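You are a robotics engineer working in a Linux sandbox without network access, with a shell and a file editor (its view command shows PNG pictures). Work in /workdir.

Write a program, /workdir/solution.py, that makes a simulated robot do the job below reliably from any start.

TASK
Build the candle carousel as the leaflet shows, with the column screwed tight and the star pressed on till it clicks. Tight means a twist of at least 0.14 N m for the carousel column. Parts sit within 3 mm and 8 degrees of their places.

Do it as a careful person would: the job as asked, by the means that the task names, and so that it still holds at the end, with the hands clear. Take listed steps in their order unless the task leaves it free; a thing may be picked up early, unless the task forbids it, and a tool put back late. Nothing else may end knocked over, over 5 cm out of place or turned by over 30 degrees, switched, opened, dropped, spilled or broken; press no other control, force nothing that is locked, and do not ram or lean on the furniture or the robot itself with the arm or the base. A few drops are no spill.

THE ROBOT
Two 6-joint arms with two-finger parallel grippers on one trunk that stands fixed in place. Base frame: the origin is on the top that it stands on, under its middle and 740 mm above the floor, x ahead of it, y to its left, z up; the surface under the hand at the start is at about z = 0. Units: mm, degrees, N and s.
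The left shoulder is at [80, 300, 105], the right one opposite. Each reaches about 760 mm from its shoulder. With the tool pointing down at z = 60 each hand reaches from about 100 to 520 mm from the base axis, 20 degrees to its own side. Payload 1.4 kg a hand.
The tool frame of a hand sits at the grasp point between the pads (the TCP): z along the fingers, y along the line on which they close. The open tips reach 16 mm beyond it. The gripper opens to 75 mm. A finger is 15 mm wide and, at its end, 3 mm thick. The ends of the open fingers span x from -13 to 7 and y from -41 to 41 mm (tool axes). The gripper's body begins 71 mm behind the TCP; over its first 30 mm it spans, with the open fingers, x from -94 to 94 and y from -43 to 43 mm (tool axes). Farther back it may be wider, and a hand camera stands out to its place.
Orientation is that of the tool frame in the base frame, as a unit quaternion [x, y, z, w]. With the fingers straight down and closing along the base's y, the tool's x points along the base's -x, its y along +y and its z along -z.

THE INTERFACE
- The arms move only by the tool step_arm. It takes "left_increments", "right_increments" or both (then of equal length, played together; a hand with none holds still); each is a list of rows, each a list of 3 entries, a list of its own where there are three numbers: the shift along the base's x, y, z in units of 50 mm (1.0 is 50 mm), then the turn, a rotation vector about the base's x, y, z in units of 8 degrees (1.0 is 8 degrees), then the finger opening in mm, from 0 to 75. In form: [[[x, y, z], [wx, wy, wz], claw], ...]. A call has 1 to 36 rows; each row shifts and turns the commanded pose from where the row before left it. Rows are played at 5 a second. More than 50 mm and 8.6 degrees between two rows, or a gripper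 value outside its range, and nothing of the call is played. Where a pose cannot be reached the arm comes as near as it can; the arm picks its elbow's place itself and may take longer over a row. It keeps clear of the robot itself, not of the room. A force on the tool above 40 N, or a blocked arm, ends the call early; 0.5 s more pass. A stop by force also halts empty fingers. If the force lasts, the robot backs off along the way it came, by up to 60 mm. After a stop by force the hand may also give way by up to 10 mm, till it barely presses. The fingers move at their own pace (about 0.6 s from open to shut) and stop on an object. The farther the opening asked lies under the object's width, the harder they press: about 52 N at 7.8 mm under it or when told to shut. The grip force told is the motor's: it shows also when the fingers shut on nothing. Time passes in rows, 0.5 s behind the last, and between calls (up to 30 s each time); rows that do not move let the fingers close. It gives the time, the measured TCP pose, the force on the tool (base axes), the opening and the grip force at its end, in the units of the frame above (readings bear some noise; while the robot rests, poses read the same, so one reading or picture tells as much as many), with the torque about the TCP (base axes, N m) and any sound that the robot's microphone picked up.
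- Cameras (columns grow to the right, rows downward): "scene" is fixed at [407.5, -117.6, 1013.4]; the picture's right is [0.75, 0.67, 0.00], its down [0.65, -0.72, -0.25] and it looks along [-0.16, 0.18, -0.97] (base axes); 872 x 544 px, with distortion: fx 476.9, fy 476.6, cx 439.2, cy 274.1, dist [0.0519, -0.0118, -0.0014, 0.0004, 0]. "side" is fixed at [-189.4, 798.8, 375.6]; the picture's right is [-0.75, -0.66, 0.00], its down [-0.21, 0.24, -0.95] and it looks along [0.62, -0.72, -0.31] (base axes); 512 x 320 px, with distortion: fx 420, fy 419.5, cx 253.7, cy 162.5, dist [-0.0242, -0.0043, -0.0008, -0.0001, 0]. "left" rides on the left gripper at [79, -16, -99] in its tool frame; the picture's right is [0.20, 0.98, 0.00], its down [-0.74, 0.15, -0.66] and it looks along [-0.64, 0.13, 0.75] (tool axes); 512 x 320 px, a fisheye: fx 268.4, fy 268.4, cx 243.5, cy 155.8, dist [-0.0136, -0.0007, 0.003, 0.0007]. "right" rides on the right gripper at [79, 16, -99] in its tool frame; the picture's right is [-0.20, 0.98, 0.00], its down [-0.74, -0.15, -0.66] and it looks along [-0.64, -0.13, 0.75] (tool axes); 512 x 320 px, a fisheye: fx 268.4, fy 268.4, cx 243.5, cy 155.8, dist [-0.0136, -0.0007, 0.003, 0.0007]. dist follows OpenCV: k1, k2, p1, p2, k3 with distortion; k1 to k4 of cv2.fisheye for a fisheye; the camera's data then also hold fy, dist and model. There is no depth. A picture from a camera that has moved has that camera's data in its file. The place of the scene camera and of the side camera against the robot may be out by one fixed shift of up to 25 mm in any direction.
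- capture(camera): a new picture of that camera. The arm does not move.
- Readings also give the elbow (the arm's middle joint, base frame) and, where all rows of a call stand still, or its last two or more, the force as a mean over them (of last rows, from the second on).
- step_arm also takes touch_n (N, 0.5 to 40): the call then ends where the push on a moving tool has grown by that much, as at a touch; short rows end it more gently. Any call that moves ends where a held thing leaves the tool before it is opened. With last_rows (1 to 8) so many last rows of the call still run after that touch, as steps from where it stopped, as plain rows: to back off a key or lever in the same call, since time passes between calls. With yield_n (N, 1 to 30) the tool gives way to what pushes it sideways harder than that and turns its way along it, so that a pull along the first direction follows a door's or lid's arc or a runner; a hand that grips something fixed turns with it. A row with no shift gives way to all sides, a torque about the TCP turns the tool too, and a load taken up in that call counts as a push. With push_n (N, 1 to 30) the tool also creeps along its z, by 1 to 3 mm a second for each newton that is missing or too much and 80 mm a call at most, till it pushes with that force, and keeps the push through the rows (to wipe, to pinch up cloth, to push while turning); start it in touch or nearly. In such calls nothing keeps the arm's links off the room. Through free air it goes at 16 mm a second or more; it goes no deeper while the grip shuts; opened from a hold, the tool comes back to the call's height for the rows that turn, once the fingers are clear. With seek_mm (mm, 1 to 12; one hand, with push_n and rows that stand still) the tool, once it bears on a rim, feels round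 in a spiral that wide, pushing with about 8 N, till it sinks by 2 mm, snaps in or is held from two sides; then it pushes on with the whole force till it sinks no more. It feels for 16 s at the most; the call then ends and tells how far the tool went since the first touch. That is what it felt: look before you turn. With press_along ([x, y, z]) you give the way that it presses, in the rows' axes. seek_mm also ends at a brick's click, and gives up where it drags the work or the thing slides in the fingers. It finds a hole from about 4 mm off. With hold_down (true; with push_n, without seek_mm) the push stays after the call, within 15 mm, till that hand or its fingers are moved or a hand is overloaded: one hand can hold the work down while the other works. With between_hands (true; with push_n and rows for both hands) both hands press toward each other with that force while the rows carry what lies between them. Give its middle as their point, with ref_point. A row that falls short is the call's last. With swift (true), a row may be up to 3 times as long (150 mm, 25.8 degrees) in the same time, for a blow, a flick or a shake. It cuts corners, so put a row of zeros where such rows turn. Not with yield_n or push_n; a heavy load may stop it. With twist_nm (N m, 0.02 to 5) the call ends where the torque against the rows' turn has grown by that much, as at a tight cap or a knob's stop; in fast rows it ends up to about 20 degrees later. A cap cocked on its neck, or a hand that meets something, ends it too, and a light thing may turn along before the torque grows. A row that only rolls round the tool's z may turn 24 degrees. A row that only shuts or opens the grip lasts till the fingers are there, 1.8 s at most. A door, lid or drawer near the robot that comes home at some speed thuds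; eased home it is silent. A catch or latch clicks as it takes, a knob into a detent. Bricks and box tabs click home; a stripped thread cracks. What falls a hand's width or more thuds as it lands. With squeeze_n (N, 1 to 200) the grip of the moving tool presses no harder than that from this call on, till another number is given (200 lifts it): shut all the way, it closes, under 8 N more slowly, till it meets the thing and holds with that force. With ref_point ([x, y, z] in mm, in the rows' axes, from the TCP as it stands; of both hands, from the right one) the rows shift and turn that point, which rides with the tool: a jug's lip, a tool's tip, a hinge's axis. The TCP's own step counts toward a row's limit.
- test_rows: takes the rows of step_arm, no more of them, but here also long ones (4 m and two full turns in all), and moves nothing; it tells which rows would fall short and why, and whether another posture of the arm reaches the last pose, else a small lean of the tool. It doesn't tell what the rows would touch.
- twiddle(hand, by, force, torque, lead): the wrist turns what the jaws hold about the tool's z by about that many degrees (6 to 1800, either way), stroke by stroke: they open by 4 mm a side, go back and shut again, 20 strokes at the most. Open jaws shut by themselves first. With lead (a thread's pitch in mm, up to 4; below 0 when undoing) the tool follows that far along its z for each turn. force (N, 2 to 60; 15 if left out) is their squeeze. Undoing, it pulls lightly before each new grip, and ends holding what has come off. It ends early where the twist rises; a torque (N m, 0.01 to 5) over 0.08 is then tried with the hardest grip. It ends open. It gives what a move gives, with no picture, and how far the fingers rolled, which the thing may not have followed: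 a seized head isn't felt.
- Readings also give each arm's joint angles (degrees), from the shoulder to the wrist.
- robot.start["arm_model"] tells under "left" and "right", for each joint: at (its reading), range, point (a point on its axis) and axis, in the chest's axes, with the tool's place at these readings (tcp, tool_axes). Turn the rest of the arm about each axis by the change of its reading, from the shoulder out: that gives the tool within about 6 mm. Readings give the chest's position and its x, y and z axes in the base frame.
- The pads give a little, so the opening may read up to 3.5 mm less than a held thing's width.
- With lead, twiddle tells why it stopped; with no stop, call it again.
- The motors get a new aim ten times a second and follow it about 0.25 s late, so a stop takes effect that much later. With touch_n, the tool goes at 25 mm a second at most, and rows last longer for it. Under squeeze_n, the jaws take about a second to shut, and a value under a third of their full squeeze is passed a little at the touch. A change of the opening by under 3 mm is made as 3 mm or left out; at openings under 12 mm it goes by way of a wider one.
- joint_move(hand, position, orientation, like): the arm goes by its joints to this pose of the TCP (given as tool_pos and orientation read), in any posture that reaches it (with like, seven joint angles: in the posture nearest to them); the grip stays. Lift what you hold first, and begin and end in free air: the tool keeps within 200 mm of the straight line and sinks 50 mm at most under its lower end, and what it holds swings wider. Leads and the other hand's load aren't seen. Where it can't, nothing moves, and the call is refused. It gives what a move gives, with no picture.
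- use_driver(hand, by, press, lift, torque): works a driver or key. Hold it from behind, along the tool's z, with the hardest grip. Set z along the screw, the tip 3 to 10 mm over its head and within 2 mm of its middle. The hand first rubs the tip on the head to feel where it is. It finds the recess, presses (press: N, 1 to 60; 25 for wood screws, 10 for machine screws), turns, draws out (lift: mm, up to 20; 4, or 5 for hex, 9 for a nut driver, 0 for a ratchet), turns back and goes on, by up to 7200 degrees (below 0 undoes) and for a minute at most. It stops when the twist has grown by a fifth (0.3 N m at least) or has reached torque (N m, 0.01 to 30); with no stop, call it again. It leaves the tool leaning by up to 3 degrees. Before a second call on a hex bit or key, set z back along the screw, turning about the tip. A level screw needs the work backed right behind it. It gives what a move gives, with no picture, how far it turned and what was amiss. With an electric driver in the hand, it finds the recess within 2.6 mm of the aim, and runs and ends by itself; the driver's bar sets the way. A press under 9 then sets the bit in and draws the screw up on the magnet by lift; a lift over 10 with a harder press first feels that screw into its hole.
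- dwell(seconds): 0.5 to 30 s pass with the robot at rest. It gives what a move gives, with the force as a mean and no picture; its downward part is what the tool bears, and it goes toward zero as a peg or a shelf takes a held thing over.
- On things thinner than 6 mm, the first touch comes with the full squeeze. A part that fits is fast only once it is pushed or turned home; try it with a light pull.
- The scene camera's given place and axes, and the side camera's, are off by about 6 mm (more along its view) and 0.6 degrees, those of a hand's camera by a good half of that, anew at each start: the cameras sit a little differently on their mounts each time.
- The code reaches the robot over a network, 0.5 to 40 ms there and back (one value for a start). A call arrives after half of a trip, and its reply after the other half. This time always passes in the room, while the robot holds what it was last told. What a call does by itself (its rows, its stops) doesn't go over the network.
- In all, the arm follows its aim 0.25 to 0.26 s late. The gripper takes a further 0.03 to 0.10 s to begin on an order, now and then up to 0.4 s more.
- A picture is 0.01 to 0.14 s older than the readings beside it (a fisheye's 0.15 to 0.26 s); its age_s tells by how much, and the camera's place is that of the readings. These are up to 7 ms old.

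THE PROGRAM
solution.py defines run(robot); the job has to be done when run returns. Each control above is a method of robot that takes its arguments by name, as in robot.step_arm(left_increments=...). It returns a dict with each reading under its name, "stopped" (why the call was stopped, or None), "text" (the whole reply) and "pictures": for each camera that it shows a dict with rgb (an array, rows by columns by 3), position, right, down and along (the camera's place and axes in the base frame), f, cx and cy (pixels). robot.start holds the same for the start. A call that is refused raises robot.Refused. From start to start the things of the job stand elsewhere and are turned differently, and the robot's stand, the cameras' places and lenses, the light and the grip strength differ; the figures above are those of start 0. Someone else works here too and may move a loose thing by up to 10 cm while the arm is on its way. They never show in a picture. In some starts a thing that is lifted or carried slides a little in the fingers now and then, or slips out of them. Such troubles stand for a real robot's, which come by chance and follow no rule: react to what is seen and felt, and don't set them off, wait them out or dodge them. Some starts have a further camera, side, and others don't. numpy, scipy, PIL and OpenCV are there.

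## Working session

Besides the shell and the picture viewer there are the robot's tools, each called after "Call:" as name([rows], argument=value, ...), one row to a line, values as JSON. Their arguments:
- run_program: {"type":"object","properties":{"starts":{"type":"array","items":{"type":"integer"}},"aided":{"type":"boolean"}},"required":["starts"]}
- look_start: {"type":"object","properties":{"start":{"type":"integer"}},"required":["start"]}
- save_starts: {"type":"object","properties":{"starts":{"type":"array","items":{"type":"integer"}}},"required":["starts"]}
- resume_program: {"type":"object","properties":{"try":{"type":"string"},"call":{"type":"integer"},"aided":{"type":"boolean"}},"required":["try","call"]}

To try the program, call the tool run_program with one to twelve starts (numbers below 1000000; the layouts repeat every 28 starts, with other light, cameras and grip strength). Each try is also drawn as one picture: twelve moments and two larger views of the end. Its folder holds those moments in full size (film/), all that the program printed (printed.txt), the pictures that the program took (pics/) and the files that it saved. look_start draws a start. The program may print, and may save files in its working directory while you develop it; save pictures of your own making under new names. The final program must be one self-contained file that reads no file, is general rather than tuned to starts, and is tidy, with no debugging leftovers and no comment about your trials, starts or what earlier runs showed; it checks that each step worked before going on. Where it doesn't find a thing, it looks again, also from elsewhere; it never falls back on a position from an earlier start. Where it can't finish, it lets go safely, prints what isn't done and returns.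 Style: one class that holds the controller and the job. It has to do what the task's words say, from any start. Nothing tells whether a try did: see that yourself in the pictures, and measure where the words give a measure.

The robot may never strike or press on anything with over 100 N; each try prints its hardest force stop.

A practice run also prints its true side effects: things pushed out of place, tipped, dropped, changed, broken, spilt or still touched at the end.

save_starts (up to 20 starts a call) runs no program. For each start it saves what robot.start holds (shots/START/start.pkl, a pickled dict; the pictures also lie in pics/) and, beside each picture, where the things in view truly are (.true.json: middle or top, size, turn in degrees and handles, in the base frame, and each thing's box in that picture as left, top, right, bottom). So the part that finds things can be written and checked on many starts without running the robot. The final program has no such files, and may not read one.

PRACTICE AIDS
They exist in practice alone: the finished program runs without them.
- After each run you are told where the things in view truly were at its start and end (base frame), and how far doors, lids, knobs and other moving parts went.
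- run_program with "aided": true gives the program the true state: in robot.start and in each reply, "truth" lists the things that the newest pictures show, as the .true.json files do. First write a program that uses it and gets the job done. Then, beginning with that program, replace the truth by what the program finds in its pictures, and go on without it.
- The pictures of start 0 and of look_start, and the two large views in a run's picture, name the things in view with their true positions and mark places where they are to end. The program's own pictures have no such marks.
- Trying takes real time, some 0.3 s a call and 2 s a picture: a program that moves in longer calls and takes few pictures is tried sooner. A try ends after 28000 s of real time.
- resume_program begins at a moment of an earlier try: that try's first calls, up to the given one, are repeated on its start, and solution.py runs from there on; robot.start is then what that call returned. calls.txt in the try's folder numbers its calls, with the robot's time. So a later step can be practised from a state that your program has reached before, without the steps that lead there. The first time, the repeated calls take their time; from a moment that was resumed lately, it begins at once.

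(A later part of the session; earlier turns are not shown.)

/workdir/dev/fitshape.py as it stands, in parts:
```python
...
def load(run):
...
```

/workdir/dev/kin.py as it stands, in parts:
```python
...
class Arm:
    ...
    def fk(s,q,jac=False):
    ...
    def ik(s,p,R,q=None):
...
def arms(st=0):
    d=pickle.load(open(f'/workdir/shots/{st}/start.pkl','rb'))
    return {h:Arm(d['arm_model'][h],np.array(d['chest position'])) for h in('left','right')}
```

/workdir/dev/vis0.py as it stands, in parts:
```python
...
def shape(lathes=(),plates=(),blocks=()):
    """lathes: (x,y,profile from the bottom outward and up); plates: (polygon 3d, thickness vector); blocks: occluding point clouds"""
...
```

```bash
cd /workdir; cat > tmp/t.py <<'EOF'
import sys; sys.path.insert(0,'dev')
from fitshape import *
import kin
V=pickle.load(open('tmp/V.pkl','rb'))
def feats(A,q):
    p,R,P,Ax=A.fk(q,True); J=np.vstack([np.radians(np.cross(Ax,p-P)).T,Ax.T])
    tool=np.zeros((6,6)); tool[:3,:3]=R; tool[3:,3:]=R
    # gravity torques with rough masses
    pts=[(P[1]+P[2])/2,(P[2]+P[3])/2,P[4],p-110*R[:,2]]; ms=[1.3,1.0,.5,.9]; first=[1,2,3,5]
    tau=np.array([sum(m*9.81*np.cross(c-P[j],[0,0,-1])@Ax[j]/1000 for c,m,f in zip(pts,ms,first) if j<=f) for j in range(6)])
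    base=np.zeros((6,6)); base[:3,:3]=np.eye(3); base[3:,3:]=np.eye(3); base[:3,3:]=np.radians(np.cross(np.eye(3),p-P[0])).T
    return dict(j=J,tr=tool[:,3:],tp=tool[:,:3],g=(J*tau)[:,1:5],bp=base[:,:3],br=base[:,3:5],sc=J*np.radians(q-A.at)),tau
pri=dict(j=2,tr=3,tp=2,g=.3,bp=3,br=.5,sc=.5)
for keys in(['j'],['j','tr'],['j','g'],['j','tp'],['j','tr','tp'],['j','tr','g'],['j','tr','tp','g'],['j','tr','bp'],['j','bp'],['j','bp','g'],['j','tr','tp','g','bp','br']):
  print(keys)
  for st,h in(('0','left'),('0','right'),('9','left'),('9','right'),('17','left'),('17','right')):
    G=[v for v in V if v.st==st and v.h==h and v.sd[:3].max()<.6 and v.sc>.55]
    A=kin.arms(int(st))[h]
    F=[feats(A,v.q)[0] for v in G]; X=np.vstack([np.hstack([f[k] for k in keys]) for f in F]); y=np.concatenate([v.d for v in G])
    w=np.tile([1/.5]*3+[1/.15]*3,len(G)); P=np.concatenate([np.full(F[0][k].shape[1],1/pri[k]**2) for k in keys])
    x=np.linalg.solve((X.T*w*w)@X+np.diag(P),(X.T*w*w)@y); r=(y-X@x).reshape(-1,6)
    if st=='0' or keys in(['j','tr','g'],['j','tr']): print('  ',st,h,len(G),np.sqrt((r**2).mean(0)),x.round(1) if len(x)<17 else '')
EOF
python3 tmp/t.py
```

```text
['j']
   0 left 23 [1.18 1.17 1.2  0.24 0.2  0.17] [-0.4 -1.1  1.3 -1.2 -0.9  1.8]
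   0 right 17 [1.09 1.17 2.09 0.24 0.31 0.46] [ 0.  -0.9  1.4 -1.4 -1.1  0.2]
['j', 'tr']
   0 left 23 [1.17 1.19 1.17 0.22 0.19 0.18] [-0.5 -1.   1.2 -1.  -1.   2.  -0.2 -0.1  0.2]
   0 right 17 [1.   1.2  1.97 0.26 0.31 0.47] [ 0.  -0.6  0.9 -0.8 -1.2 -0.1  0.2 -0.4  0.3]
   9 left 13 [1.32 1.09 1.96 0.18 0.23 0.2 ] [-1.1  0.8 -0.3  1.3 -0.9 -2.6  0.5 -0.   0.3]
   9 right 9 [0.75 0.38 1.08 0.15 0.2  0.19] [-0.3 -0.5  1.3 -0.1 -1.4  1.7  0.2 -0.5  0.1]
   17 left 12 [1.74 0.72 0.88 0.34 0.26 0.38] [-0.7  0.1  0.8  0.3 -0.4 -0.2  0.3  0.4 -0.1]
   17 right 9 [0.82 0.61 2.06 0.12 0.13 0.16] [ 0.5  2.  -2.   2.7  3.4 -3.9 -0.1  0.1  2. ]
['j', 'g']
   0 left 23 [0.84 1.14 0.58 0.23 0.17 0.17] [-0.3 -1.8  1.1 -1.2 -0.9  1.9  0.1  0.   0.6 -0.1]
   0 right 17 [1.1  0.98 0.89 0.19 0.28 0.46] [ 0.  -2.4  1.3 -1.5 -1.1  0.2  0.2  0.   0.4  0.4]
['j', 'tp']
   0 left 23 [1.08 1.08 1.15 0.23 0.2  0.17] [-0.4 -0.9  1.4 -1.5 -0.9  1.8  0.5 -0.4 -2. ]
   0 right 17 [1.21 1.19 1.95 0.24 0.3  0.46] [ 0.  -0.6  1.2 -1.5 -1.1  0.2  0.6  0.3 -1.4]
['j', 'tr', 'tp']
   0 left 23 [1.06 1.09 1.1  0.22 0.19 0.18] [-0.5 -0.8  1.3 -1.3 -1.   1.  -0.2 -0.2 -0.7  0.4 -0.9 -2.1]
   0 right 17 [1.05 1.04 1.85 0.26 0.34 0.48] [ 0.  -0.4  0.9 -0.9 -1.2  0.   0.2 -0.7  0.2 -0.9 -0.1 -1.6]
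['j', 'tr', 'g']
   0 left 23 [0.81 1.13 0.55 0.22 0.15 0.18] [-0.5 -1.7  0.8 -0.9 -1.   2.3 -0.1 -0.2  0.5  0.1  0.1  0.6 -0.4]
   0 right 17 [1.03 0.97 0.87 0.2  0.28 0.47] [ 0.1 -2.2  1.5 -1.2 -1.1  0.1 -0.  -0.2  0.2  0.2 -0.1  0.5  0.3]
   9 left 13 [1.13 0.94 0.57 0.24 0.15 0.2 ] [-1.1  1.2 -4.7  1.5 -0.8 -2.7  0.5 -0.2  0.3 -0.   0.8 -0.4 -0.1]
   9 right 9 [0.78 0.34 0.64 0.19 0.21 0.19] [-0.4 -1.4  1.5 -0.2 -1.5  1.5  0.2 -0.4  0.3  0.1 -0.   0.1 -0. ]
   17 left 12 [1.59 0.66 0.6  0.28 0.23 0.38] [-0.7  0.2 -3.1  1.  -0.4 -0.2  0.4  0.1 -0.1  0.1  0.6  0.  -0.5]
   17 right 9 [0.67 0.51 0.67 0.23 0.13 0.16] [ 0.5  3.3 -4.3  2.9  3.6 -3.2 -0.3  0.1  1.3 -0.2  0.4 -0.2  0.3]
['j', 'tr', 'tp', 'g']
   0 left 23 [0.7  1.12 0.54 0.22 0.14 0.18] [-0.5 -1.7  0.4 -0.8 -1.   1.  -0.1 -0.1 -0.7  1.1 -1.   0.9  0.1  0.1  0.7  0.1]
   0 right 17 [0.91 0.96 0.89 0.2  0.28 0.47] [ 0.1 -2.6  1.1 -1.1 -1.   0.1 -0.1 -0.2  0.2 -0.7  0.   1.5  0.2  0.   0.5  0.2]
['j', 'tr', 'bp']
   0 left 23 [0.82 0.68 0.6  0.24 0.17 0.18] [-0.2 -0.5  0.7 -1.1 -1.1  1.9 -0.3 -0.1 -0.  -2.2  2.7  0.5]
   0 right 17 [0.79 0.82 1.15 0.25 0.29 0.47] [-0.2  0.3  0.1 -1.2 -1.4  0.2  0.2 -0.2 -0.2 -4.3 -2.9  1.7]
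['j', 'bp']
   0 left 23 [0.83 0.69 0.64 0.27 0.18 0.17] [-0.2 -0.6  0.7 -1.2 -0.8  2.  -2.3  2.4  0.3]
   0 right 17 [0.77 0.85 1.26 0.24 0.29 0.46] [-0.1  0.2  0.2 -1.3 -1.2  0.1 -4.5 -2.8  0.8]
['j', 'bp', 'g']
   0 left 23 [0.39 0.61 0.52 0.24 0.15 0.17] [-0.3 -1.  -0.3 -0.8 -0.8  1.9 -2.3  1.8 -1.1  0.1  0.2  0.4 -0.2]
   0 right 17 [0.77 0.35 0.84 0.18 0.24 0.46] [-0.2 -1.2 -0.3 -1.1 -1.2  0.1 -3.7 -1.7 -0.8  0.1  0.1  0.3  0.1]
['j', 'tr', 'tp', 'g', 'bp', 'br']
   0 left 23 [0.29 0.53 0.21 0.11 0.11 0.15] 
   0 right 17 [0.64 0.32 0.36 0.11 0.17 0.37] 
```

```bash
cd /workdir; cat > tmp/t3.py <<'EOF'
import sys; sys.path.insert(0,'dev')
from kin import *
for st in (0,):
    log,mv=pickle.load(open(f'runs/005_start{st}/log.pkl','rb'))
    A=arms(st); k0=None
    for k,(h,cmd,rd) in enumerate(mv):
        q=np.array(rd[h+'_joint angles'])[[0,1,3,4,5,6]]
        qc,ok=A[h].ik(cmd[0],cmd[1],q)
        if h=='left' and 16<=k<62: print(k,cmd[0].round(1),np.array(rd[h+'_tool_pos'])-cmd[0],'qc',qc.round(1),'q-qc',(q-qc).round(2),rd[h+'_contact_force'])
EOF
python3 tmp/t3.py
```

```text
16 [323.9  92.8 121. ] [-1.37  0.68  0.9 ] qc [38.2 24.1 76.3 79.7 90.   0. ] q-qc [-0.17 -0.87  0.84 -0.58 -0.4  -0.12] [-2.2, 2.8, -2.5]
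17 [323.9  92.8  81. ] [-0.47 -1.22  7.  ] qc [38.2 24.3 85.1 70.7 90.   0. ] q-qc [ 0.03 -0.85 -0.59  0.54 -0.4  -0.02] [1.1, 0.6, 2.3]
18 [325.8 101.1 121. ] [-1.69 -1.16 -8.  ] qc [31.6 20.  81.9 78.1 90.  43.5] q-qc [ 0.29  0.87  0.72 -0.59 -0.2  -0.47] [0.7, -0.4, -1.9]
19 [316.3  89.  121. ] [ 1.87 -0.01 -3.5 ] qc [ 44.7  20.   81.9  78.1  90.  -43.4] q-qc [-0.33  1.17 -0.68  0.31 -0.1   0.51] [3.3, -2.9, 1.7]
20 [308.6 117.6 131. ] [ 2.35 -0.26 -1.1 ] qc [ 34.7   0.3 102.5  60.3  79.1 -31.8] q-qc [-0.03  1.06 -0.91  0.64  0.26 -1.  ] [2.9, -1.4, 0.7]
21 [296.2 101.8 131. ] [0.1  1.67 0.4 ] qc [ 41.6   0.3 102.5  60.3 100.9  31.9] q-qc [-0.42 -0.54  0.49 -0.36 -0.28 -0.46] [-1.2, 3.0, -2.3]
22 [284.5 123.7  91. ] [ 2.16 -0.2  -0.8 ] qc [ 38.2 -18.8 132.1  31.7  90.    0. ] q-qc [ 0.21  1.08 -0.82  0.34  0.76  0.27] [1.9, -2.9, 1.6]
23 [306.1 100.4  81. ] [-0.9   1.18 -2.  ] qc [ 43.8  -4.  120.2  38.7 107.   31.9] q-qc [-0.23 -0.38  0.75 -0.65 -0.37 -0.38] [-1.5, 2.3, -1.3]
24 [310.7 107.5  81. ] [-1.72  0.01 -1.7 ] qc [ 34.2  -5.7 122.1  35.7  78.3 -21. ] q-qc [ 0.26 -0.2   0.67 -0.44  0.28  0.09] [-0.8, 1.1, 0.5]
25 [268.8 136.1 121. ] [ 1.09 -1.95 -0.3 ] qc [ 38.2 -33.4 138.   30.5  90.    0. ] q-qc [-0.1   0.54 -0.16 -0.38 -0.44 -0.24] [1.6, 0.1, 0.6]
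26 [300.3 111.4 211. ] [ 0.53  1.25 -1.  ] qc [38.2 -3.4 89.  69.4 90.   0. ] q-qc [-0.28 -0.56  0.79 -0.63 -0.12 -0.43] [-2.3, 2.1, -2.1]
27 [323.9  92.8  91. ] [-0.87  0.98  1.5 ] qc [38.2 34.2 70.4 85.4 90.   0. ] q-qc [-0.07 -0.87  0.91 -0.53  0.   -0.32] [-3.5, 2.8, -1.2]
28 [306. 109. 211.] [ 0.8 -1.3 -0.7] qc [37.8 -6.9 93.6 63.3 89.8 -0.3] q-qc [ 0.08  0.91 -0.83  0.62 -0.04 -0.02] [1.4, -1.2, 2.3]
29 [308. 109. 211.] [-1.1 -0.7 -0.7] qc [37.6 -6.6 93.3 63.2 89.7 -0.5] q-qc [ 0.25  0.57 -0.53  0.65  0.09  0.11] [0.4, -1.7, 1.4]
30 [310. 109. 211.] [-1.4  0.5 -0.8] qc [37.3 -6.2 93.  63.2 89.6 -0.7] q-qc [ 0.11  0.24 -0.23  0.69  0.22  0.24] [-0.7, -2.0, -0.4]
31 [312. 109. 211.] [-2.3  2.3 -0.7] qc [37.  -5.9 92.7 63.2 89.5 -1. ] q-qc [ 0.06 -0.1  -0.04  0.73  0.25  0.16] [-1.3, 1.3, -1.7]
32 [314. 109. 211.] [-3.5  2.9 -0.8] qc [36.8 -5.6 92.4 63.1 89.3 -1.2] q-qc [ 0.12 -0.34  0.26  0.77  0.37  0.18] [-2.0, 0.9, -2.4]
33 [312. 109. 211.] [-1.6  2.8 -0.7] qc [37.  -5.9 92.7 63.2 89.5 -1. ] q-qc [-0.14 -0.1  -0.04  0.73  0.25 -0.04] [-2.3, 0.9, -1.6]
34 [310. 109. 211.] [-0.4  2.3 -0.7] qc [37.3 -6.2 93.  63.2 89.6 -0.7] q-qc [-0.19  0.24 -0.34  0.69  0.12 -0.16] [0.3, 0.2, 0.5]
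35 [308. 109. 211.] [ 1.4  1.8 -0.6] qc [37.5 -6.6 93.3 63.2 89.7 -0.5] q-qc [-0.35  0.57 -0.53  0.65 -0.   -0.39] [1.4, -0.8, 2.0]
36 [306. 109. 211.] [ 2.  -0.1 -1.2] qc [37.8 -6.9 93.6 63.3 89.8 -0.3] q-qc [-0.21  0.81 -0.73  0.52  0.06 -0.31] [4.1, -1.1, 4.4]
37 [304. 109. 211.] [ 1.9 -0.6 -1.5] qc [38.1 -7.2 93.9 63.3 90.  -0.1] q-qc [-0.18  0.94 -0.72  0.47 -0.17 -0.34] [2.6, -1.2, 2.2]
38 [302. 109. 211.] [ 1.3 -0.9 -1.6] qc [38.3 -7.6 94.2 63.4 90.1  0.2] q-qc [-0.14  0.87 -0.6   0.43 -0.3  -0.38] [3.7, -1.4, 3.7]
39 [300. 109. 211.] [ 2.  -0.1 -1.8] qc [38.6 -7.9 94.5 63.4 90.2  0.4] q-qc [-0.41  0.9  -0.48  0.38 -0.43 -0.61] [3.7, -2.0, 3.1]
40 [298. 109. 211.] [ 2.5 -1.3 -1.1] qc [38.9 -8.2 94.8 63.5 90.4  0.6] q-qc [-0.29  1.03 -0.76  0.33 -0.47 -0.55] [2.6, -1.0, 1.9]
41 [300. 109. 211.] [ 0.8 -1.1 -1.2] qc [38.6 -7.9 94.5 63.4 90.2  0.4] q-qc [-0.12  0.7  -0.48  0.38 -0.34 -0.31] [2.6, -0.4, 0.7]
42 [302. 109. 211.] [-0.9 -0.7 -1.2] qc [38.3 -7.6 94.2 63.4 90.1  0.2] q-qc [ 0.05  0.37 -0.19  0.42 -0.21 -0.08] [-0.2, 0.5, 0.7]
43 [304. 109. 211.] [-2.1 -0.3 -1. ] qc [38.1 -7.2 93.9 63.3 90.  -0.1] q-qc [ 0.22  0.04  0.09  0.37 -0.07  0.15] [-1.3, -0.2, -0.2]
44 [306. 109. 211.] [-3.8 -0.1 -1. ] qc [37.8 -6.9 93.6 63.3 89.8 -0.3] q-qc [ 0.39 -0.19  0.27  0.41  0.06  0.39] [-1.6, 1.3, -2.0]
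45 [306. 111. 211.] [-2.7 -0.4 -1.3] qc [37.5 -7.2 93.8 63.3 89.7 -0.6] q-qc [ 0.43 -0.03  0.05  0.38  0.13  0.38] [-0.8, -0.4, -0.5]
46 [306. 113. 211.] [-1.1 -0.3 -0.9] qc [37.1 -7.4 94.1 63.4 89.5 -0.9] q-qc [ 0.27  0.22 -0.07  0.34  0.3   0.28] [0.3, -1.2, -0.1]
47 [306. 115. 211.] [ 0.3 -0.3 -1.1] qc [36.8 -7.7 94.3 63.4 89.3 -1.2] q-qc [ 0.12  0.47 -0.28  0.3   0.47  0.28] [0.1, -1.0, 0.4]
48 [306. 117. 211.] [ 1.  -1.6 -1.1] qc [36.4 -7.9 94.5 63.4 89.2 -1.5] q-qc [ 0.36  0.72 -0.5   0.26  0.55  0.38] [0.9, -1.8, 1.7]
49 [306. 115. 211.] [ 0.8  0.1 -1.1] qc [36.8 -7.7 94.3 63.4 89.3 -1.2] q-qc [ 0.12  0.47 -0.28  0.3   0.47  0.18] [-0.1, -0.6, 0.3]
50 [306. 113. 211.] [ 0.1  1.3 -1. ] qc [37.1 -7.4 94.1 63.4 89.5 -0.9] q-qc [-0.03  0.22 -0.16  0.34  0.3  -0.12] [-0.1, 0.5, -2.2]
51 [306. 111. 211.] [-0.1  3.  -1. ] qc [37.5 -7.2 93.8 63.3 89.7 -0.6] q-qc [-0.27 -0.04  0.05  0.38  0.13 -0.42] [0.2, 0.6, 0.1]
52 [306. 109. 211.] [-0.9  3.5 -1.3] qc [37.8 -6.9 93.6 63.3 89.8 -0.3] q-qc [-0.42 -0.19  0.27  0.41 -0.04 -0.52] [-1.0, 3.2, -1.9]
53 [306. 107. 211.] [-1.5  3.7 -1.8] qc [38.2 -6.6 93.4 63.3 90.   0. ] q-qc [-0.46 -0.35  0.5   0.45 -0.11 -0.61] [-1.5, 2.6, -3.0]
54 [306. 105. 211.] [-2.2  3.1 -1.9] qc [38.5 -6.4 93.2 63.2 90.2  0.3] q-qc [-0.39 -0.31  0.43  0.48 -0.27 -0.6 ] [-1.9, 2.0, -2.0]
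55 [306. 103. 211.] [-3.   2.5 -1.9] qc [38.8 -6.1 92.9 63.2 90.3  0.6] q-qc [-0.22 -0.28  0.46  0.51 -0.34 -0.39] [-2.1, 2.8, -2.8]
56 [306. 101. 211.] [-3.4  3.8 -2.3] qc [39.2 -5.9 92.7 63.2 90.5  0.9] q-qc [-0.35 -0.44  0.7   0.54 -0.4  -0.48] [-0.8, 2.8, -2.8]
57 [306. 103. 211.] [-3.2  2.1 -2.2] qc [38.8 -6.1 92.9 63.2 90.3  0.6] q-qc [-0.12 -0.28  0.46  0.51 -0.34 -0.29] [-1.5, 1.0, -1.8]
58 [306. 105. 211.] [-3.   0.3 -2.1] qc [38.5 -6.4 93.2 63.2 90.2  0.3] q-qc [ 0.21 -0.01  0.23  0.48 -0.18  0.  ] [-1.8, 1.9, -3.8]
59 [306. 107. 211.] [-2.1 -1.1 -2. ] qc [38.2 -6.6 93.4 63.3 90.   0. ] q-qc [ 0.35  0.25  0.    0.44 -0.01  0.29] [0.8, -0.6, -1.0]
60 [306. 109. 211.] [-0.9 -1.3 -2.1] qc [37.8 -6.9 93.6 63.3 89.8 -0.3] q-qc [ 0.28  0.51 -0.22  0.41  0.05  0.28] [-0.4, -0.9, -0.5]
61 [306. 109. 213.] [-0.9 -1.3 -4. ] qc [37.8 -6.8 93.  63.7 89.8 -0.3] q-qc [ 0.28  0.38  0.36 -0.04  0.05  0.28] [-1.0, -0.9, -1.9]
```

```bash
cd /workdir; ls; ls dev tmp runs; cat dev/lib1.py dev/kin.py
```

```text
all_truth.txt
dev
pics
runs
shots
solution.py
start0
tmp
dev:
e1.py
e2.py
e3.py
fitfinger.py
fitshape.py
geo0.py
kin.py
lib0.py
lib1.py
sheet.py
vis0.py

runs:
003_start0
004_start0
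005_start0
005_start17
005_start9

tmp:
V.pkl
a.png
b.png
m0.png
m12.png
m16.png
m20.png
m24.png
m4.png
m8.png
mm0.png
mm1.png
par.json
t.py
t2.py
t3.py
import numpy as np, pickle, os, time, sys
sys.path.insert(0,'/workdir/dev')
from scipy.spatial.transform import Rotation as Rot
import cv2
np.set_printoptions(precision=2, suppress=True, linewidth=160)
DOWN = np.diag([-1., 1., -1.])
def rz(a): return Rot.from_euler('z', a, degrees=True).as_matrix()
def ry(a): return Rot.from_euler('y', a, degrees=True).as_matrix()
def rx(a): return Rot.from_euler('x', a, degrees=True).as_matrix()
def ori(az, tilt): return rz(az) @ ry(-tilt) @ DOWN
def azim(h, p): return np.degrees(np.arctan2(p[1]-(300 if h=='left' else -300), p[0]-60))
class D:
    def __init__(s, robot):
        s.r = robot; s.last = dict(robot.start); s.op = {h: s.last[h+'_opening'] for h in ('left','right')}
        s.log = []; s.cmd = {h: s.pose(h) for h in s.op}; s.moves=[]
    def pose(s, h):
        return np.array(s.last[h+'_tool_pos'], float), Rot.from_quat(s.last[h+'_orientation']).as_matrix()
    def upd(s, rep):
        s.last.update(rep); return rep
    def rows(s, dp, dw, op, step=30., turn=7., n=None, hold=0):
        if n is None: n = int(max(1, np.ceil(np.linalg.norm(dp)/step), np.ceil(np.linalg.norm(dw)/turn)))
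        return [[list(map(float, np.asarray(dp)/n/50)), list(map(float, np.asarray(dw)/n/8)), float(op)] for _ in range(n)] + [[[0,0,0],[0,0,0],float(op)]]*hold
    def rel(s, h, dp, dw=(0,0,0), op=None, step=30., turn=7., n=None, hold=0, **kw):
        if op is not None: s.op[h] = op
        rows = s.rows(dp, dw, s.op[h], step, turn, n, hold)
        for i in range(0, len(rows), 36):
            rep = s.upd(s.r.step_arm(**{h+'_increments': rows[i:i+36]}, **kw))
            if rep['stopped']: print('STOP', rep['stopped']); break
        for k in rep:
            if 'out of reach' in k: print(k, rep[k])
        s.cmd[h] = (s.cmd[h][0]+dp, Rot.from_rotvec(np.radians(dw)).as_matrix() @ s.cmd[h][1])
        s.moves.append((h, s.cmd[h], {k: v for k, v in rep.items() if k!='pictures'}))
        return rep
    def go(s, h, p, R=None, op=None, quiet=False, **kw):
        p0, R0 = s.cmd[h]
        if R is None: R = R0
        dw = np.degrees(Rot.from_matrix(R @ R0.T).as_rotvec())
        rep = s.rel(h, np.asarray(p, float)-p0, dw, op, **kw)
        p1, R1 = s.pose(h)
        if not quiet: print(h, 'go', np.asarray(p, float), 'err', p1-p, np.degrees(Rot.from_matrix(R1 @ R.T).as_rotvec()), 'F', rep[h+'_contact_force'], 'J', rep[h+'_joint angles'], 't', rep['time'])
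        return rep
    def cap(s, cam, name=None):
        rep = s.upd(s.r.capture(camera=cam))
        s.log.append((name, cam, dict(rep), dict(s.cmd)))
        return rep['pictures'][cam]
    def save(s):
        pickle.dump((s.log, s.moves), open('log.pkl', 'wb'))
import numpy as np, pickle
from scipy.spatial.transform import Rotation as Rot
np.set_printoptions(precision=2, suppress=True, linewidth=160)
DOWN = np.diag([-1., 1., -1.])
def rz(a): return Rot.from_euler('z', a, degrees=True).as_matrix()
def ry(a): return Rot.from_euler('y', a, degrees=True).as_matrix()
def rx(a): return Rot.from_euler('x', a, degrees=True).as_matrix()
class Arm:
    def __init__(s, m, chest):
        idx=[0,1,3,4,5,6]
        s.at=np.array(m['at'])[idx]; s.rng=np.array(m['range'])[idx]
        s.pt=np.array(m['point'])[idx]+chest; s.ax=np.array(m['axis'])[idx]; s.ax/=np.linalg.norm(s.ax,axis=1)[:,None]
        s.tcp=np.array(m['tcp'])+chest; s.R=np.array(m['tool_axes']).T
        u,_,v=np.linalg.svd(s.R); s.R=u@v
    def fk(s,q,jac=False):
        R=np.eye(3); t=np.zeros(3); P=[];A=[]
        for i in range(6):
            P.append(R@s.pt[i]+t); A.append(R@s.ax[i])
            Ri=Rot.from_rotvec(s.ax[i]*np.radians(q[i]-s.at[i])).as_matrix()
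            t=t+R@(s.pt[i]-Ri@s.pt[i]); R=R@Ri
        p=R@s.tcp+t
        if jac:
            return p,R@s.R,np.array(P),np.array(A)
        return p,R@s.R
    def ik(s,p,R,q=None):
        q=s.at.copy() if q is None else np.array(q,float)
        for k in range(60):
            p0,R0,P,A=s.fk(q,True)
            e=np.r_[p-p0,200*Rot.from_matrix(R@R0.T).as_rotvec()]
            if np.linalg.norm(e)<0.05: return q,True
            J=np.vstack([np.cross(A,p0-P).T,200*A.T])
            dq=np.degrees(np.linalg.solve(J.T@J+25*np.eye(6),J.T@e))
            q=q+dq*min(1,20/np.abs(dq).max())
        return q,False
    def margin(s,q): return np.minimum(q-s.rng[:,0],s.rng[:,1]-q)
def arms(st=0):
    d=pickle.load(open(f'/workdir/shots/{st}/start.pkl','rb'))
    return {h:Arm(d['arm_model'][h],np.array(d['chest position'])) for h in('left','right')}
```

```bash
cd /workdir; cat dev/vis0.py dev/geo0.py
```

```text
"""dev version of the edge machinery, with shape-parameter fitting"""
import numpy as np, cv2
from types import SimpleNamespace as NS
from scipy.spatial import ConvexHull
from scipy.spatial.transform import Rotation as Rot
np.set_printoptions(precision=2, suppress=True, linewidth=160)
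def rot(v): return cv2.Rodrigues(np.radians(np.asarray(v, float)))[0]
def rotvec(R): return np.degrees(Rot.from_matrix(R).as_rotvec())
def frame(p=(0,0,0), R=None):
    T=np.eye(4); T[:3,3]=p
    if R is not None: T[:3,:3]=R
    return T
def inv(T): return frame(-T[:3,:3].T@T[:3,3], T[:3,:3].T)
def carry(T,X): return np.asarray(X,float)@T[:3,:3].T+T[:3,3]
def unit(v): return v/np.maximum(np.linalg.norm(v,axis=-1,keepdims=True),1e-9)
def campose(p):
    u,_,v=np.linalg.svd(np.array([p['right'],p['down'],p['along']]).T)
    return frame(p['position'],u@v)
def project(p,X):
    x,y,z=np.asarray(X,float).T; k=p['dist']
    if p['model']=='fisheye':
        r=np.hypot(x,y)+1e-9; t=np.arctan2(r,z); t2=np.minimum(t*t,2.0)
        s=t*(1+t2*(k[0]+t2*(k[1]+t2*(k[2]+t2*k[3]))))/r
        a,b=x*s,y*s
    else:
        z=np.maximum(z,1.); x=x/z; y=y/z; r2=np.minimum(x*x+y*y,2.0)
        s=1+r2*(k[0]+r2*(k[1]+r2*k[4]))
        a=x*s+2*k[2]*x*y+k[3]*(r2+2*x*x); b=y*s+k[2]*(r2+2*y*y)+2*k[3]*x*y
    return np.stack([p['f']*a+p['cx'],p['fy']*b+p['cy']],-1)
def rays(p,uv):
    uv=np.asarray(uv,float).reshape(-1,1,2); K=np.array([[p['f'],0,p['cx']],[0,p['fy'],p['cy']],[0,0,1]])
    if p['model']=='fisheye': n=cv2.fisheye.undistortPoints(uv,K,np.asarray(p['dist'],float))
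    else: n=cv2.undistortPoints(uv,K,np.asarray(p['dist'],float))
    return unit(np.c_[n[:,0],np.ones(len(n))])
def shape(lathes=(),plates=(),blocks=()):
    """lathes: (x,y,profile from the bottom outward and up); plates: (polygon 3d, thickness vector); blocks: occluding point clouds"""
    cones=[];rings=[];lines=[];hulls=[]
    for x,y,prof in lathes:
        P=np.array(prof,float); d=unit(np.diff(P,axis=0)); n=np.c_[d[:,1],-d[:,0]]
        for i in range(len(d)): cones.append([x,y,*P[i],*P[i+1],*n[i]])
        nn=np.vstack([n[:1],n,n[-1:]])
        for i in range(len(P)):
            if P[i,0]>0.3: rings.append([x,y,*P[i],*unit(nn[i]+nn[i+1])])
    for poly,th in plates:
        P=np.array(poly,float); th=np.array(th,float); c=P.mean(0)
        for i in range(len(P)):
            a,b=P[i],P[(i+1)%len(P)]; o=unit(np.cross(b-a,th)); o*=np.sign(o@(a+b-2*c))
            lines.append([a,b,unit(o-unit(th))]); lines.append([a+th,b+th,unit(o+unit(th))])
            if np.linalg.norm(th)>2.5: lines.append([a,a+th,unit(a-c)])
            hulls.append(np.array([a,b,c,a+th,b+th,c+th]))
    hulls+=[np.array(b,float) for b in blocks]
    return NS(cones=np.array(cones).reshape(-1,8),rings=np.array(rings).reshape(-1,6),lines=np.array(lines).reshape(-1,3,3),
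              hulls=[ConvexHull(h).equations for h in hulls])
def hidden(m,eye,X):
    D=X-eye; hid=np.zeros(len(X),bool)
    if len(m.cones):
        x,y,r0,z0,r1,z1=m.cones[:,:6].T
        a=np.where(np.abs(z1-z0)<2e-2,2e-2,z1-z0); b=(r1-r0)/a
        ex,ey=eye[0]-x,eye[1]-y; k0=r0+b*(eye[2]-z0); k1=b*D[:,2:]
        A=(D[:,:1]**2+D[:,1:2]**2)-k1**2; B=ex*D[:,:1]+ey*D[:,1:2]-k0*k1; C=ex**2+ey**2-k0**2
        q=B*B-A*C; s=np.sqrt(np.maximum(q,0)); A=np.where(np.abs(A)<1e-9,1e-9,A)
        for t in ((-B-s)/A,(-B+s)/A):
            u=(eye[2]+t*D[:,2:]-z0)/a
            hid|=((q>0)&(t>0)&(t<1)&(u>=0)&(u<=1)).any(1)
    for H in m.hulls:
        num=-(H[:,:3]@eye+H[:,3]); den=D@H[:,:3].T; den=np.where(np.abs(den)<1e-9,1e-9,den); t=num/den
        hid|=np.maximum(np.where(den<0,t,0).max(1),0)<np.minimum(np.where(den>0,t,1).min(1),1)
    return hid
def spread(n):
    n=np.maximum(n,1).astype(int); i=np.repeat(np.arange(len(n)),n)
    return i,(np.arange(len(i))-np.repeat(np.cumsum(n)-n,n)+.5)/n[i]
def outline(m,eye,step,keys=None):
    """points, tangents, outward normals of the edges seen from eye (own frame)"""
    out=[]; K={}
    if len(m.rings):
        i,t=keys['r'] if keys else spread(np.maximum(2*np.pi*m.rings[:,2]/step,8)); K['r']=(i,t)
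        x,y,r,z,nr,nz=m.rings[i].T; c,s=np.cos(2*np.pi*t),np.sin(2*np.pi*t)
        out.append((np.c_[x+r*c,y+r*s,z],np.c_[-s,c,0*s],np.c_[nr*c,nr*s,nz]))
        x,y,r0,z0,r1,z1,nr,nz=m.cones.T; ex,ey=eye[0]-x,eye[1]-y
        cs=(nr*r0-nz*(eye[2]-z0))/np.where(np.abs(nr)<1e-6,1e-6,nr)/(np.hypot(ex,ey)+1e-6)
        ok=np.flatnonzero((np.abs(cs)<1)&(nr>0))
        if keys: i,t=keys['c']
        else:
            i,t=spread(np.round(np.hypot(r1-r0,z1-z0)[ok]/step)); i=ok[i]
        K['c']=(i,t)
        for sg in (-1,1):
            a=np.arctan2(ey,ex)[i]+sg*np.arccos(np.clip(cs[i],-1,1)); c,s=np.cos(a),np.sin(a)
            dr,dz=(r1-r0)[i],(z1-z0)[i]; r=r0[i]+t*dr
            out.append((np.c_[x[i]+r*c,y[i]+r*s,z0[i]+t*dz],unit(np.c_[dr*c,dr*s,dz]),np.c_[nr[i]*c,nr[i]*s,nz[i]]))
    if len(m.lines):
        a,b,n=m.lines.transpose(1,0,2)
        i,t=keys['l'] if keys else spread(np.round(np.linalg.norm(b-a,axis=1)/step)); K['l']=(i,t)
        out.append((a[i]+t[:,None]*(b-a)[i],unit(b-a)[i],n[i]))
    return [np.vstack(o) for o in zip(*out)]+[K]
def samples(pic,Tc,m,T,blockers=(),px=2.5,mask=None):
    M=inv(Tc)@T; eye=inv(M)[:3,3]
    step=px*np.linalg.norm(eye)/pic['f']
    X,Tn,N,K=outline(m,eye,step)
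    Xc=carry(M,X); uv=project(pic,Xc); h,w=pic['rgb'].shape[:2]
    ok=(uv[:,0]>3)&(uv[:,0]<w-4)&(uv[:,1]>3)&(uv[:,1]<h-4)&(Xc[:,2]>5)
    idx=np.flatnonzero(ok)
    Xo=X[idx]+0.12*N[idx]
    vis=~hidden(m,eye,Xo)
    for mb,Tb in blockers:
        Mb=inv(Tb)@T; vis&=~hidden(mb,carry(Mb,eye),carry(Mb,Xo))
    idx=idx[vis]
    if mask is not None: idx=idx[mask[uv[idx,1].astype(int),uv[idx,0].astype(int)]]
    t=unit(project(pic,carry(M,X[idx]+0.05*Tn[idx]))-uv[idx])
    return NS(X=X[idx],uv=uv[idx],t=t,n=np.c_[t[:,1],-t[:,0]],idx=idx,K=K,eye=eye)
def profile(img,s,L,ds=0.5):
    o=np.arange(-L,L+ds/2,ds)
    acc=0
    for k in (-1.,0,1.):
        P=(s.uv+k*s.t)[:,None]+o[None,:,None]*s.n[:,None]
        P=P.astype(np.float32)
        a=cv2.remap(img,P[...,0]+.7*s.n[:,None,0].astype(np.float32),P[...,1]+.7*s.n[:,None,1].astype(np.float32),cv2.INTER_LINEAR,borderMode=cv2.BORDER_REPLICATE)
        b=cv2.remap(img,P[...,0]-.7*s.n[:,None,0].astype(np.float32),P[...,1]-.7*s.n[:,None,1].astype(np.float32),cv2.INTER_LINEAR,borderMode=cv2.BORDER_REPLICATE)
        acc=acc+(a-b)/3
    return o,np.linalg.norm(acc,axis=2)
def match(img,s,sig):
    """nearest strong gradient peak"""
    if len(s.uv)==0: return np.zeros(0),np.zeros(0)
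    o,g=profile(img,s,np.ceil(3*sig+1))
    a,b,c=g[:,:-2],g[:,1:-1],g[:,2:]
    pk=(b>=a)&(b>c); off=o[1:-1]+0.5*0.5*(a-c)/np.minimum(a-2*b+c,-1e-6)*pk
    w=pk*(b*b/(b*b+20**2))*b**0.3*np.exp(-0.5*(off/sig)**2)
    j=w.argmax(1); i=np.arange(len(j))
    return off[i,j],pk[i,j]*(b*b/(b*b+20**2))[i,j]*np.exp(-0.25*(off[i,j]/sig)**2)
def prep(pic): return cv2.GaussianBlur(pic['rgb'].astype(np.float32),(0,0),0.6)
def nudge(T,d,pivot):
    R=rot(d[3:]); return frame(pivot+d[:3]-R@pivot,R)@T
def jac(pic,Tc,Xw,n,pivot):
    Xc=carry(inv(Tc),Xw); u=project(pic,Xc)
    g=np.stack([((project(pic,Xc+0.01*e)-u)*n).sum(1)/0.01 for e in np.eye(3)],1)@Tc[:3,:3].T
    return np.c_[g,np.radians(np.cross(Xw-pivot,g))]
def overlay(pic,ss,z=4,box=None,flip=True):
    im=cv2.resize(pic['rgb'][:,:,::-1],None,fx=z,fy=z,interpolation=cv2.INTER_CUBIC)
    for s in ss:
        for u in s.uv: cv2.circle(im,tuple(np.round(((u+.5)*z-.5)*8).astype(int).tolist()),8,(255,0,255),-1,cv2.LINE_AA,3)
    if box is not None:
        U=np.vstack([s.uv for s in ss]); lo=np.maximum((U.min(0)-box)*z,0).astype(int); hi=((U.max(0)+box)*z).astype(int)
        im=im[lo[1]:hi[1],lo[0]:hi[0]]
    return np.ascontiguousarray(im[::-1,::-1] if flip else im)
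from vis0 import *
def dish(R=86,Rb=83,rim=10,Ri=83.5,Rf=80,fl=4,bR=19,bR2=16,bz=12,sr=4,sc=1.2,cR=60,co=11.5,ct=20,cf=10.3,ci=8,cz=17.5,wz=6):
    L=[(0,0,[(0,0),(Rb,0),(R,wz),(R,rim),(Ri,rim),(Rf,fl),(bR,fl),(bR2,bz),(sr,bz),(sr,26-sc),(sr-sc,26),(0,26)])]
    for k in range(4):
        a=np.radians(45+90*k); L.append((cR*np.cos(a),cR*np.sin(a),[(co,fl+.1),(co,ct),(cf,ct),(ci,cz),(ci,fl)]))
    return shape(L)
def column(fz=12,nr=8,nz=20,n2=52,br=12.5,b1=58,b2=88,tr=8.5,t1=95,t2=100,rr=4,rc=1.3):
    return shape([(0,0,[(0,0),(14,0),(14,fz),(nr,nz),(nr,n2),(br,b1),(br,b2),(tr,t1),(tr,t2),(rr,t2),(rr,178-rc*1.2),(rr-rc,178),(0,178)])])
def bell(r1=16,z1=9,nr=7,z2=15,hr=2.5):
    return shape([(0,0,[(0,0),(19,0),(r1,z1),(nr,z2),(nr,24),(hr,24),(hr,5)])])
def collar(hr=4.4): return shape([(0,0,[(hr,0),(9,0),(9,22),(hr,22),(hr,0)])])
def yoke(hz=20,hr=4.4,bw=5,bt=3,px=50,pr=4,pz=18,qr=2,qc=1):
    L=[(0,0,[(hr,0),(11,0),(11,hz),(hr,hz),(hr,0)])]
    for x in(-px,px): L.append((x,0,[(pr,bt),(pr,pz),(qr,pz),(qr,29-qc),(qr-qc,29),(0,29)]))
    return shape(L,[([(-56,-bw,0),(56,-bw,0),(56,bw,0),(-56,bw,0)],(0,0,bt))])
def wheel(R=10,hr=4.4,hz=24,vz=7,tw=25,r0=9,w0=3,r1=56,w1=13,r2=62,w2=0.1,a0=0,w1b=13,r1b=56):
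    pl=[]
    for k in range(8):
        M=rot([0,0,45*k+a0])@rot([tw,0,0])
        P=np.array([(r0,-w0,0),(r1b,-w1b,0),(r2,w2,0),(r1,w1,0),(r0,w0,0)],float)@M.T+[0,0,vz]
        pl.append((P-0.4*M[:,2],0.8*M[:,2]))
    return shape([(0,0,[(hr,0),(R,0),(R,hz),(hr,hz),(hr,0)])],pl)
def star(sz=15,cr=3,cz=24,c=31,R=18,r=7.5,th=3):
    P=[((R if k%2==0 else r)*np.sin(np.radians(36*k)),-th/2,c+(R if k%2==0 else r)*np.cos(np.radians(36*k))) for k in range(10)]
    return shape([(0,0,[(4,0),(9,0),(9,sz),(cr,cz),(0,cz)])],[(P,(0,th,0))])
def candle(z1=62,r2=2.5,z2=70,wr=0.8): return shape([(0,0,[(0,0),(7.5,0),(7.5,z1),(r2,z2),(wr,z2),(wr,76),(0,76)])])
def rack(t=5,R=12.5,ri=9):
    return shape([(x,0,[(R,t),(R,20),(ri,20),(ri,t)]) for x in(-66,-22,22,66)],[([(-85,-24,0),(85,-24,0),(85,24,0),(-85,24,0)],(0,0,t))])
def board(r=20):
    P=[(sx*(400-r)+r*np.cos(a),sy*(150-r)+r*np.sin(a),0) for (sx,sy),a0 in zip(((1,1),(-1,1),(-1,-1),(1,-1)),(0,90,180,270)) for a in np.radians(a0+np.array([0,30,60,90]))]
    return shape([],[(P,(0,0,8))])
MODELS={'carousel dish':dish,'carousel column':column,'chime bell':bell,'carousel collar':collar,'bell yoke':yoke,'vane wheel':wheel,'top star':star,'short red candle':candle,'candle rack':rack,'blue prep board':board}
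def truepose(t):
    R=rot([0,0,t['yaw']])
    if t['name']=='top star': R=R@rot([t['tilt'],0,0])
    return frame(np.array(t['centre'])-R[:,2]*t['size'][2]/2,R)
MOUNT={'left':frame([79.0,-16.25,-99.7],rot([-34.33,-27.97,74.69])),'right':frame([78.8,16.25,-98.8],rot([-29.51,-36.21,96.8]))}
FV=np.array([[5.2,.42,16.37],[6.44,2.53,14.89],[6.67,7.37,-12.56],[6.74,24.85,-54.47],[6.51,24.97,-61.84],[6.1,4.5,-61.61],[-9.49,.07,13.43],[-53.83,2.3,-45],
 [4.98,.56,16.05],[6.5,2.47,14.92],[6.24,7.46,-11.51],[6.06,23.16,-48.85],[4.49,24.98,-62.42],[5,6,-62],[-6.83,.3,14.69],[-56.31,2.09,-45]])
def fingers(h,op):
    L=[];B=[];camy=MOUNT[h][1,3]
    for sg in(-1,1):
        P=(FV[:8] if sg*camy>0 else FV[8:])*[1,sg,1]+[0,sg*op/2,0]
        E=[(0,1),(1,2),(2,3),(3,4)]
        if sg*camy<op/2-3: E+=[(0,6),(6,7)]
        if sg*camy>0: E+=[(4,5)]
        L+=[(P[a],P[b],[0,0,0]) for a,b in E]
        for pts in ([(7.5,-.5,17),(7.5,3.5,17),(-9,-.5,17),(-9,3.5,17),(7.5,-.5,-13),(7.5,8.5,-13),(-31,-.5,-13),(-31,8.5,-13)],
                    [(7.5,-.5,-12),(7.5,8.5,-12),(-31,-.5,-12),(-31,8.5,-12),(7.5,0,-72),(7.5,26,-72),(7.5,26,-50),(-62,0,-72),(-62,26,-72),(-60,0,-50),(-60,26,-50)]):
            B.append(np.array(pts)*[1,sg,1]+[0,sg*op/2,0])
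    B.append([(x,y,z) for x in(-64,8) for y in(-66,66) for z in(-61,-110)])
    m=shape(blocks=B); return m,np.array(L,float)
def fingermask(pic,h,op,mount):
    m,_=fingers(h,op); H,W=pic['rgb'].shape[:2]
    uv=np.mgrid[0:W:4,0:H:4].reshape(2,-1).T+1.5
    d=rays(pic,uv)@mount[:3,:3].T
    hid=hidden(m,mount[:3,3],mount[:3,3]+400*d).reshape(W//4,H//4).T
    return cv2.resize(cv2.dilate(hid.astype(np.uint8),np.ones((3,3))),(W,H),interpolation=cv2.INTER_NEAREST)==0
def orimaps(img,blur=1.5):
    gx=cv2.Sobel(img,cv2.CV_32F,1,0,ksize=3)/8; gy=cv2.Sobel(img,cv2.CV_32F,0,1,ksize=3)/8
    xx,yy,xy=(gx*gx).sum(2),(gy*gy).sum(2),(gx*gy).sum(2); tot=xx+yy
    out=[]
    for k in range(12):
        c,s=np.cos(k*np.pi/12),np.sin(k*np.pi/12); e=c*c*xx+s*s*yy+2*c*s*xy
        out.append(cv2.GaussianBlur(((e/(tot+1e-3))**5*e/(e+10**2)).astype(np.float32),(0,0),blur))
    return np.array(out)
def shiftsearch(maps,uv,n,R,step=2):
    k=np.round(np.arctan2(n[:,1],n[:,0])/np.pi*12).astype(int)%12
    o=np.arange(-R,R+1,step); H,W=maps.shape[1:]
    u=np.clip(np.round(uv[:,0]).astype(int)[:,None]+o,0,W-1); v=np.clip(np.round(uv[:,1]).astype(int)[:,None]+o,0,H-1)
    S=maps[k[:,None,None],v[:,:,None],u[:,None,:]].mean(0); j,i=np.unravel_index(S.argmax(),S.shape)
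    return S.max(),np.array([o[i],o[j]])
```

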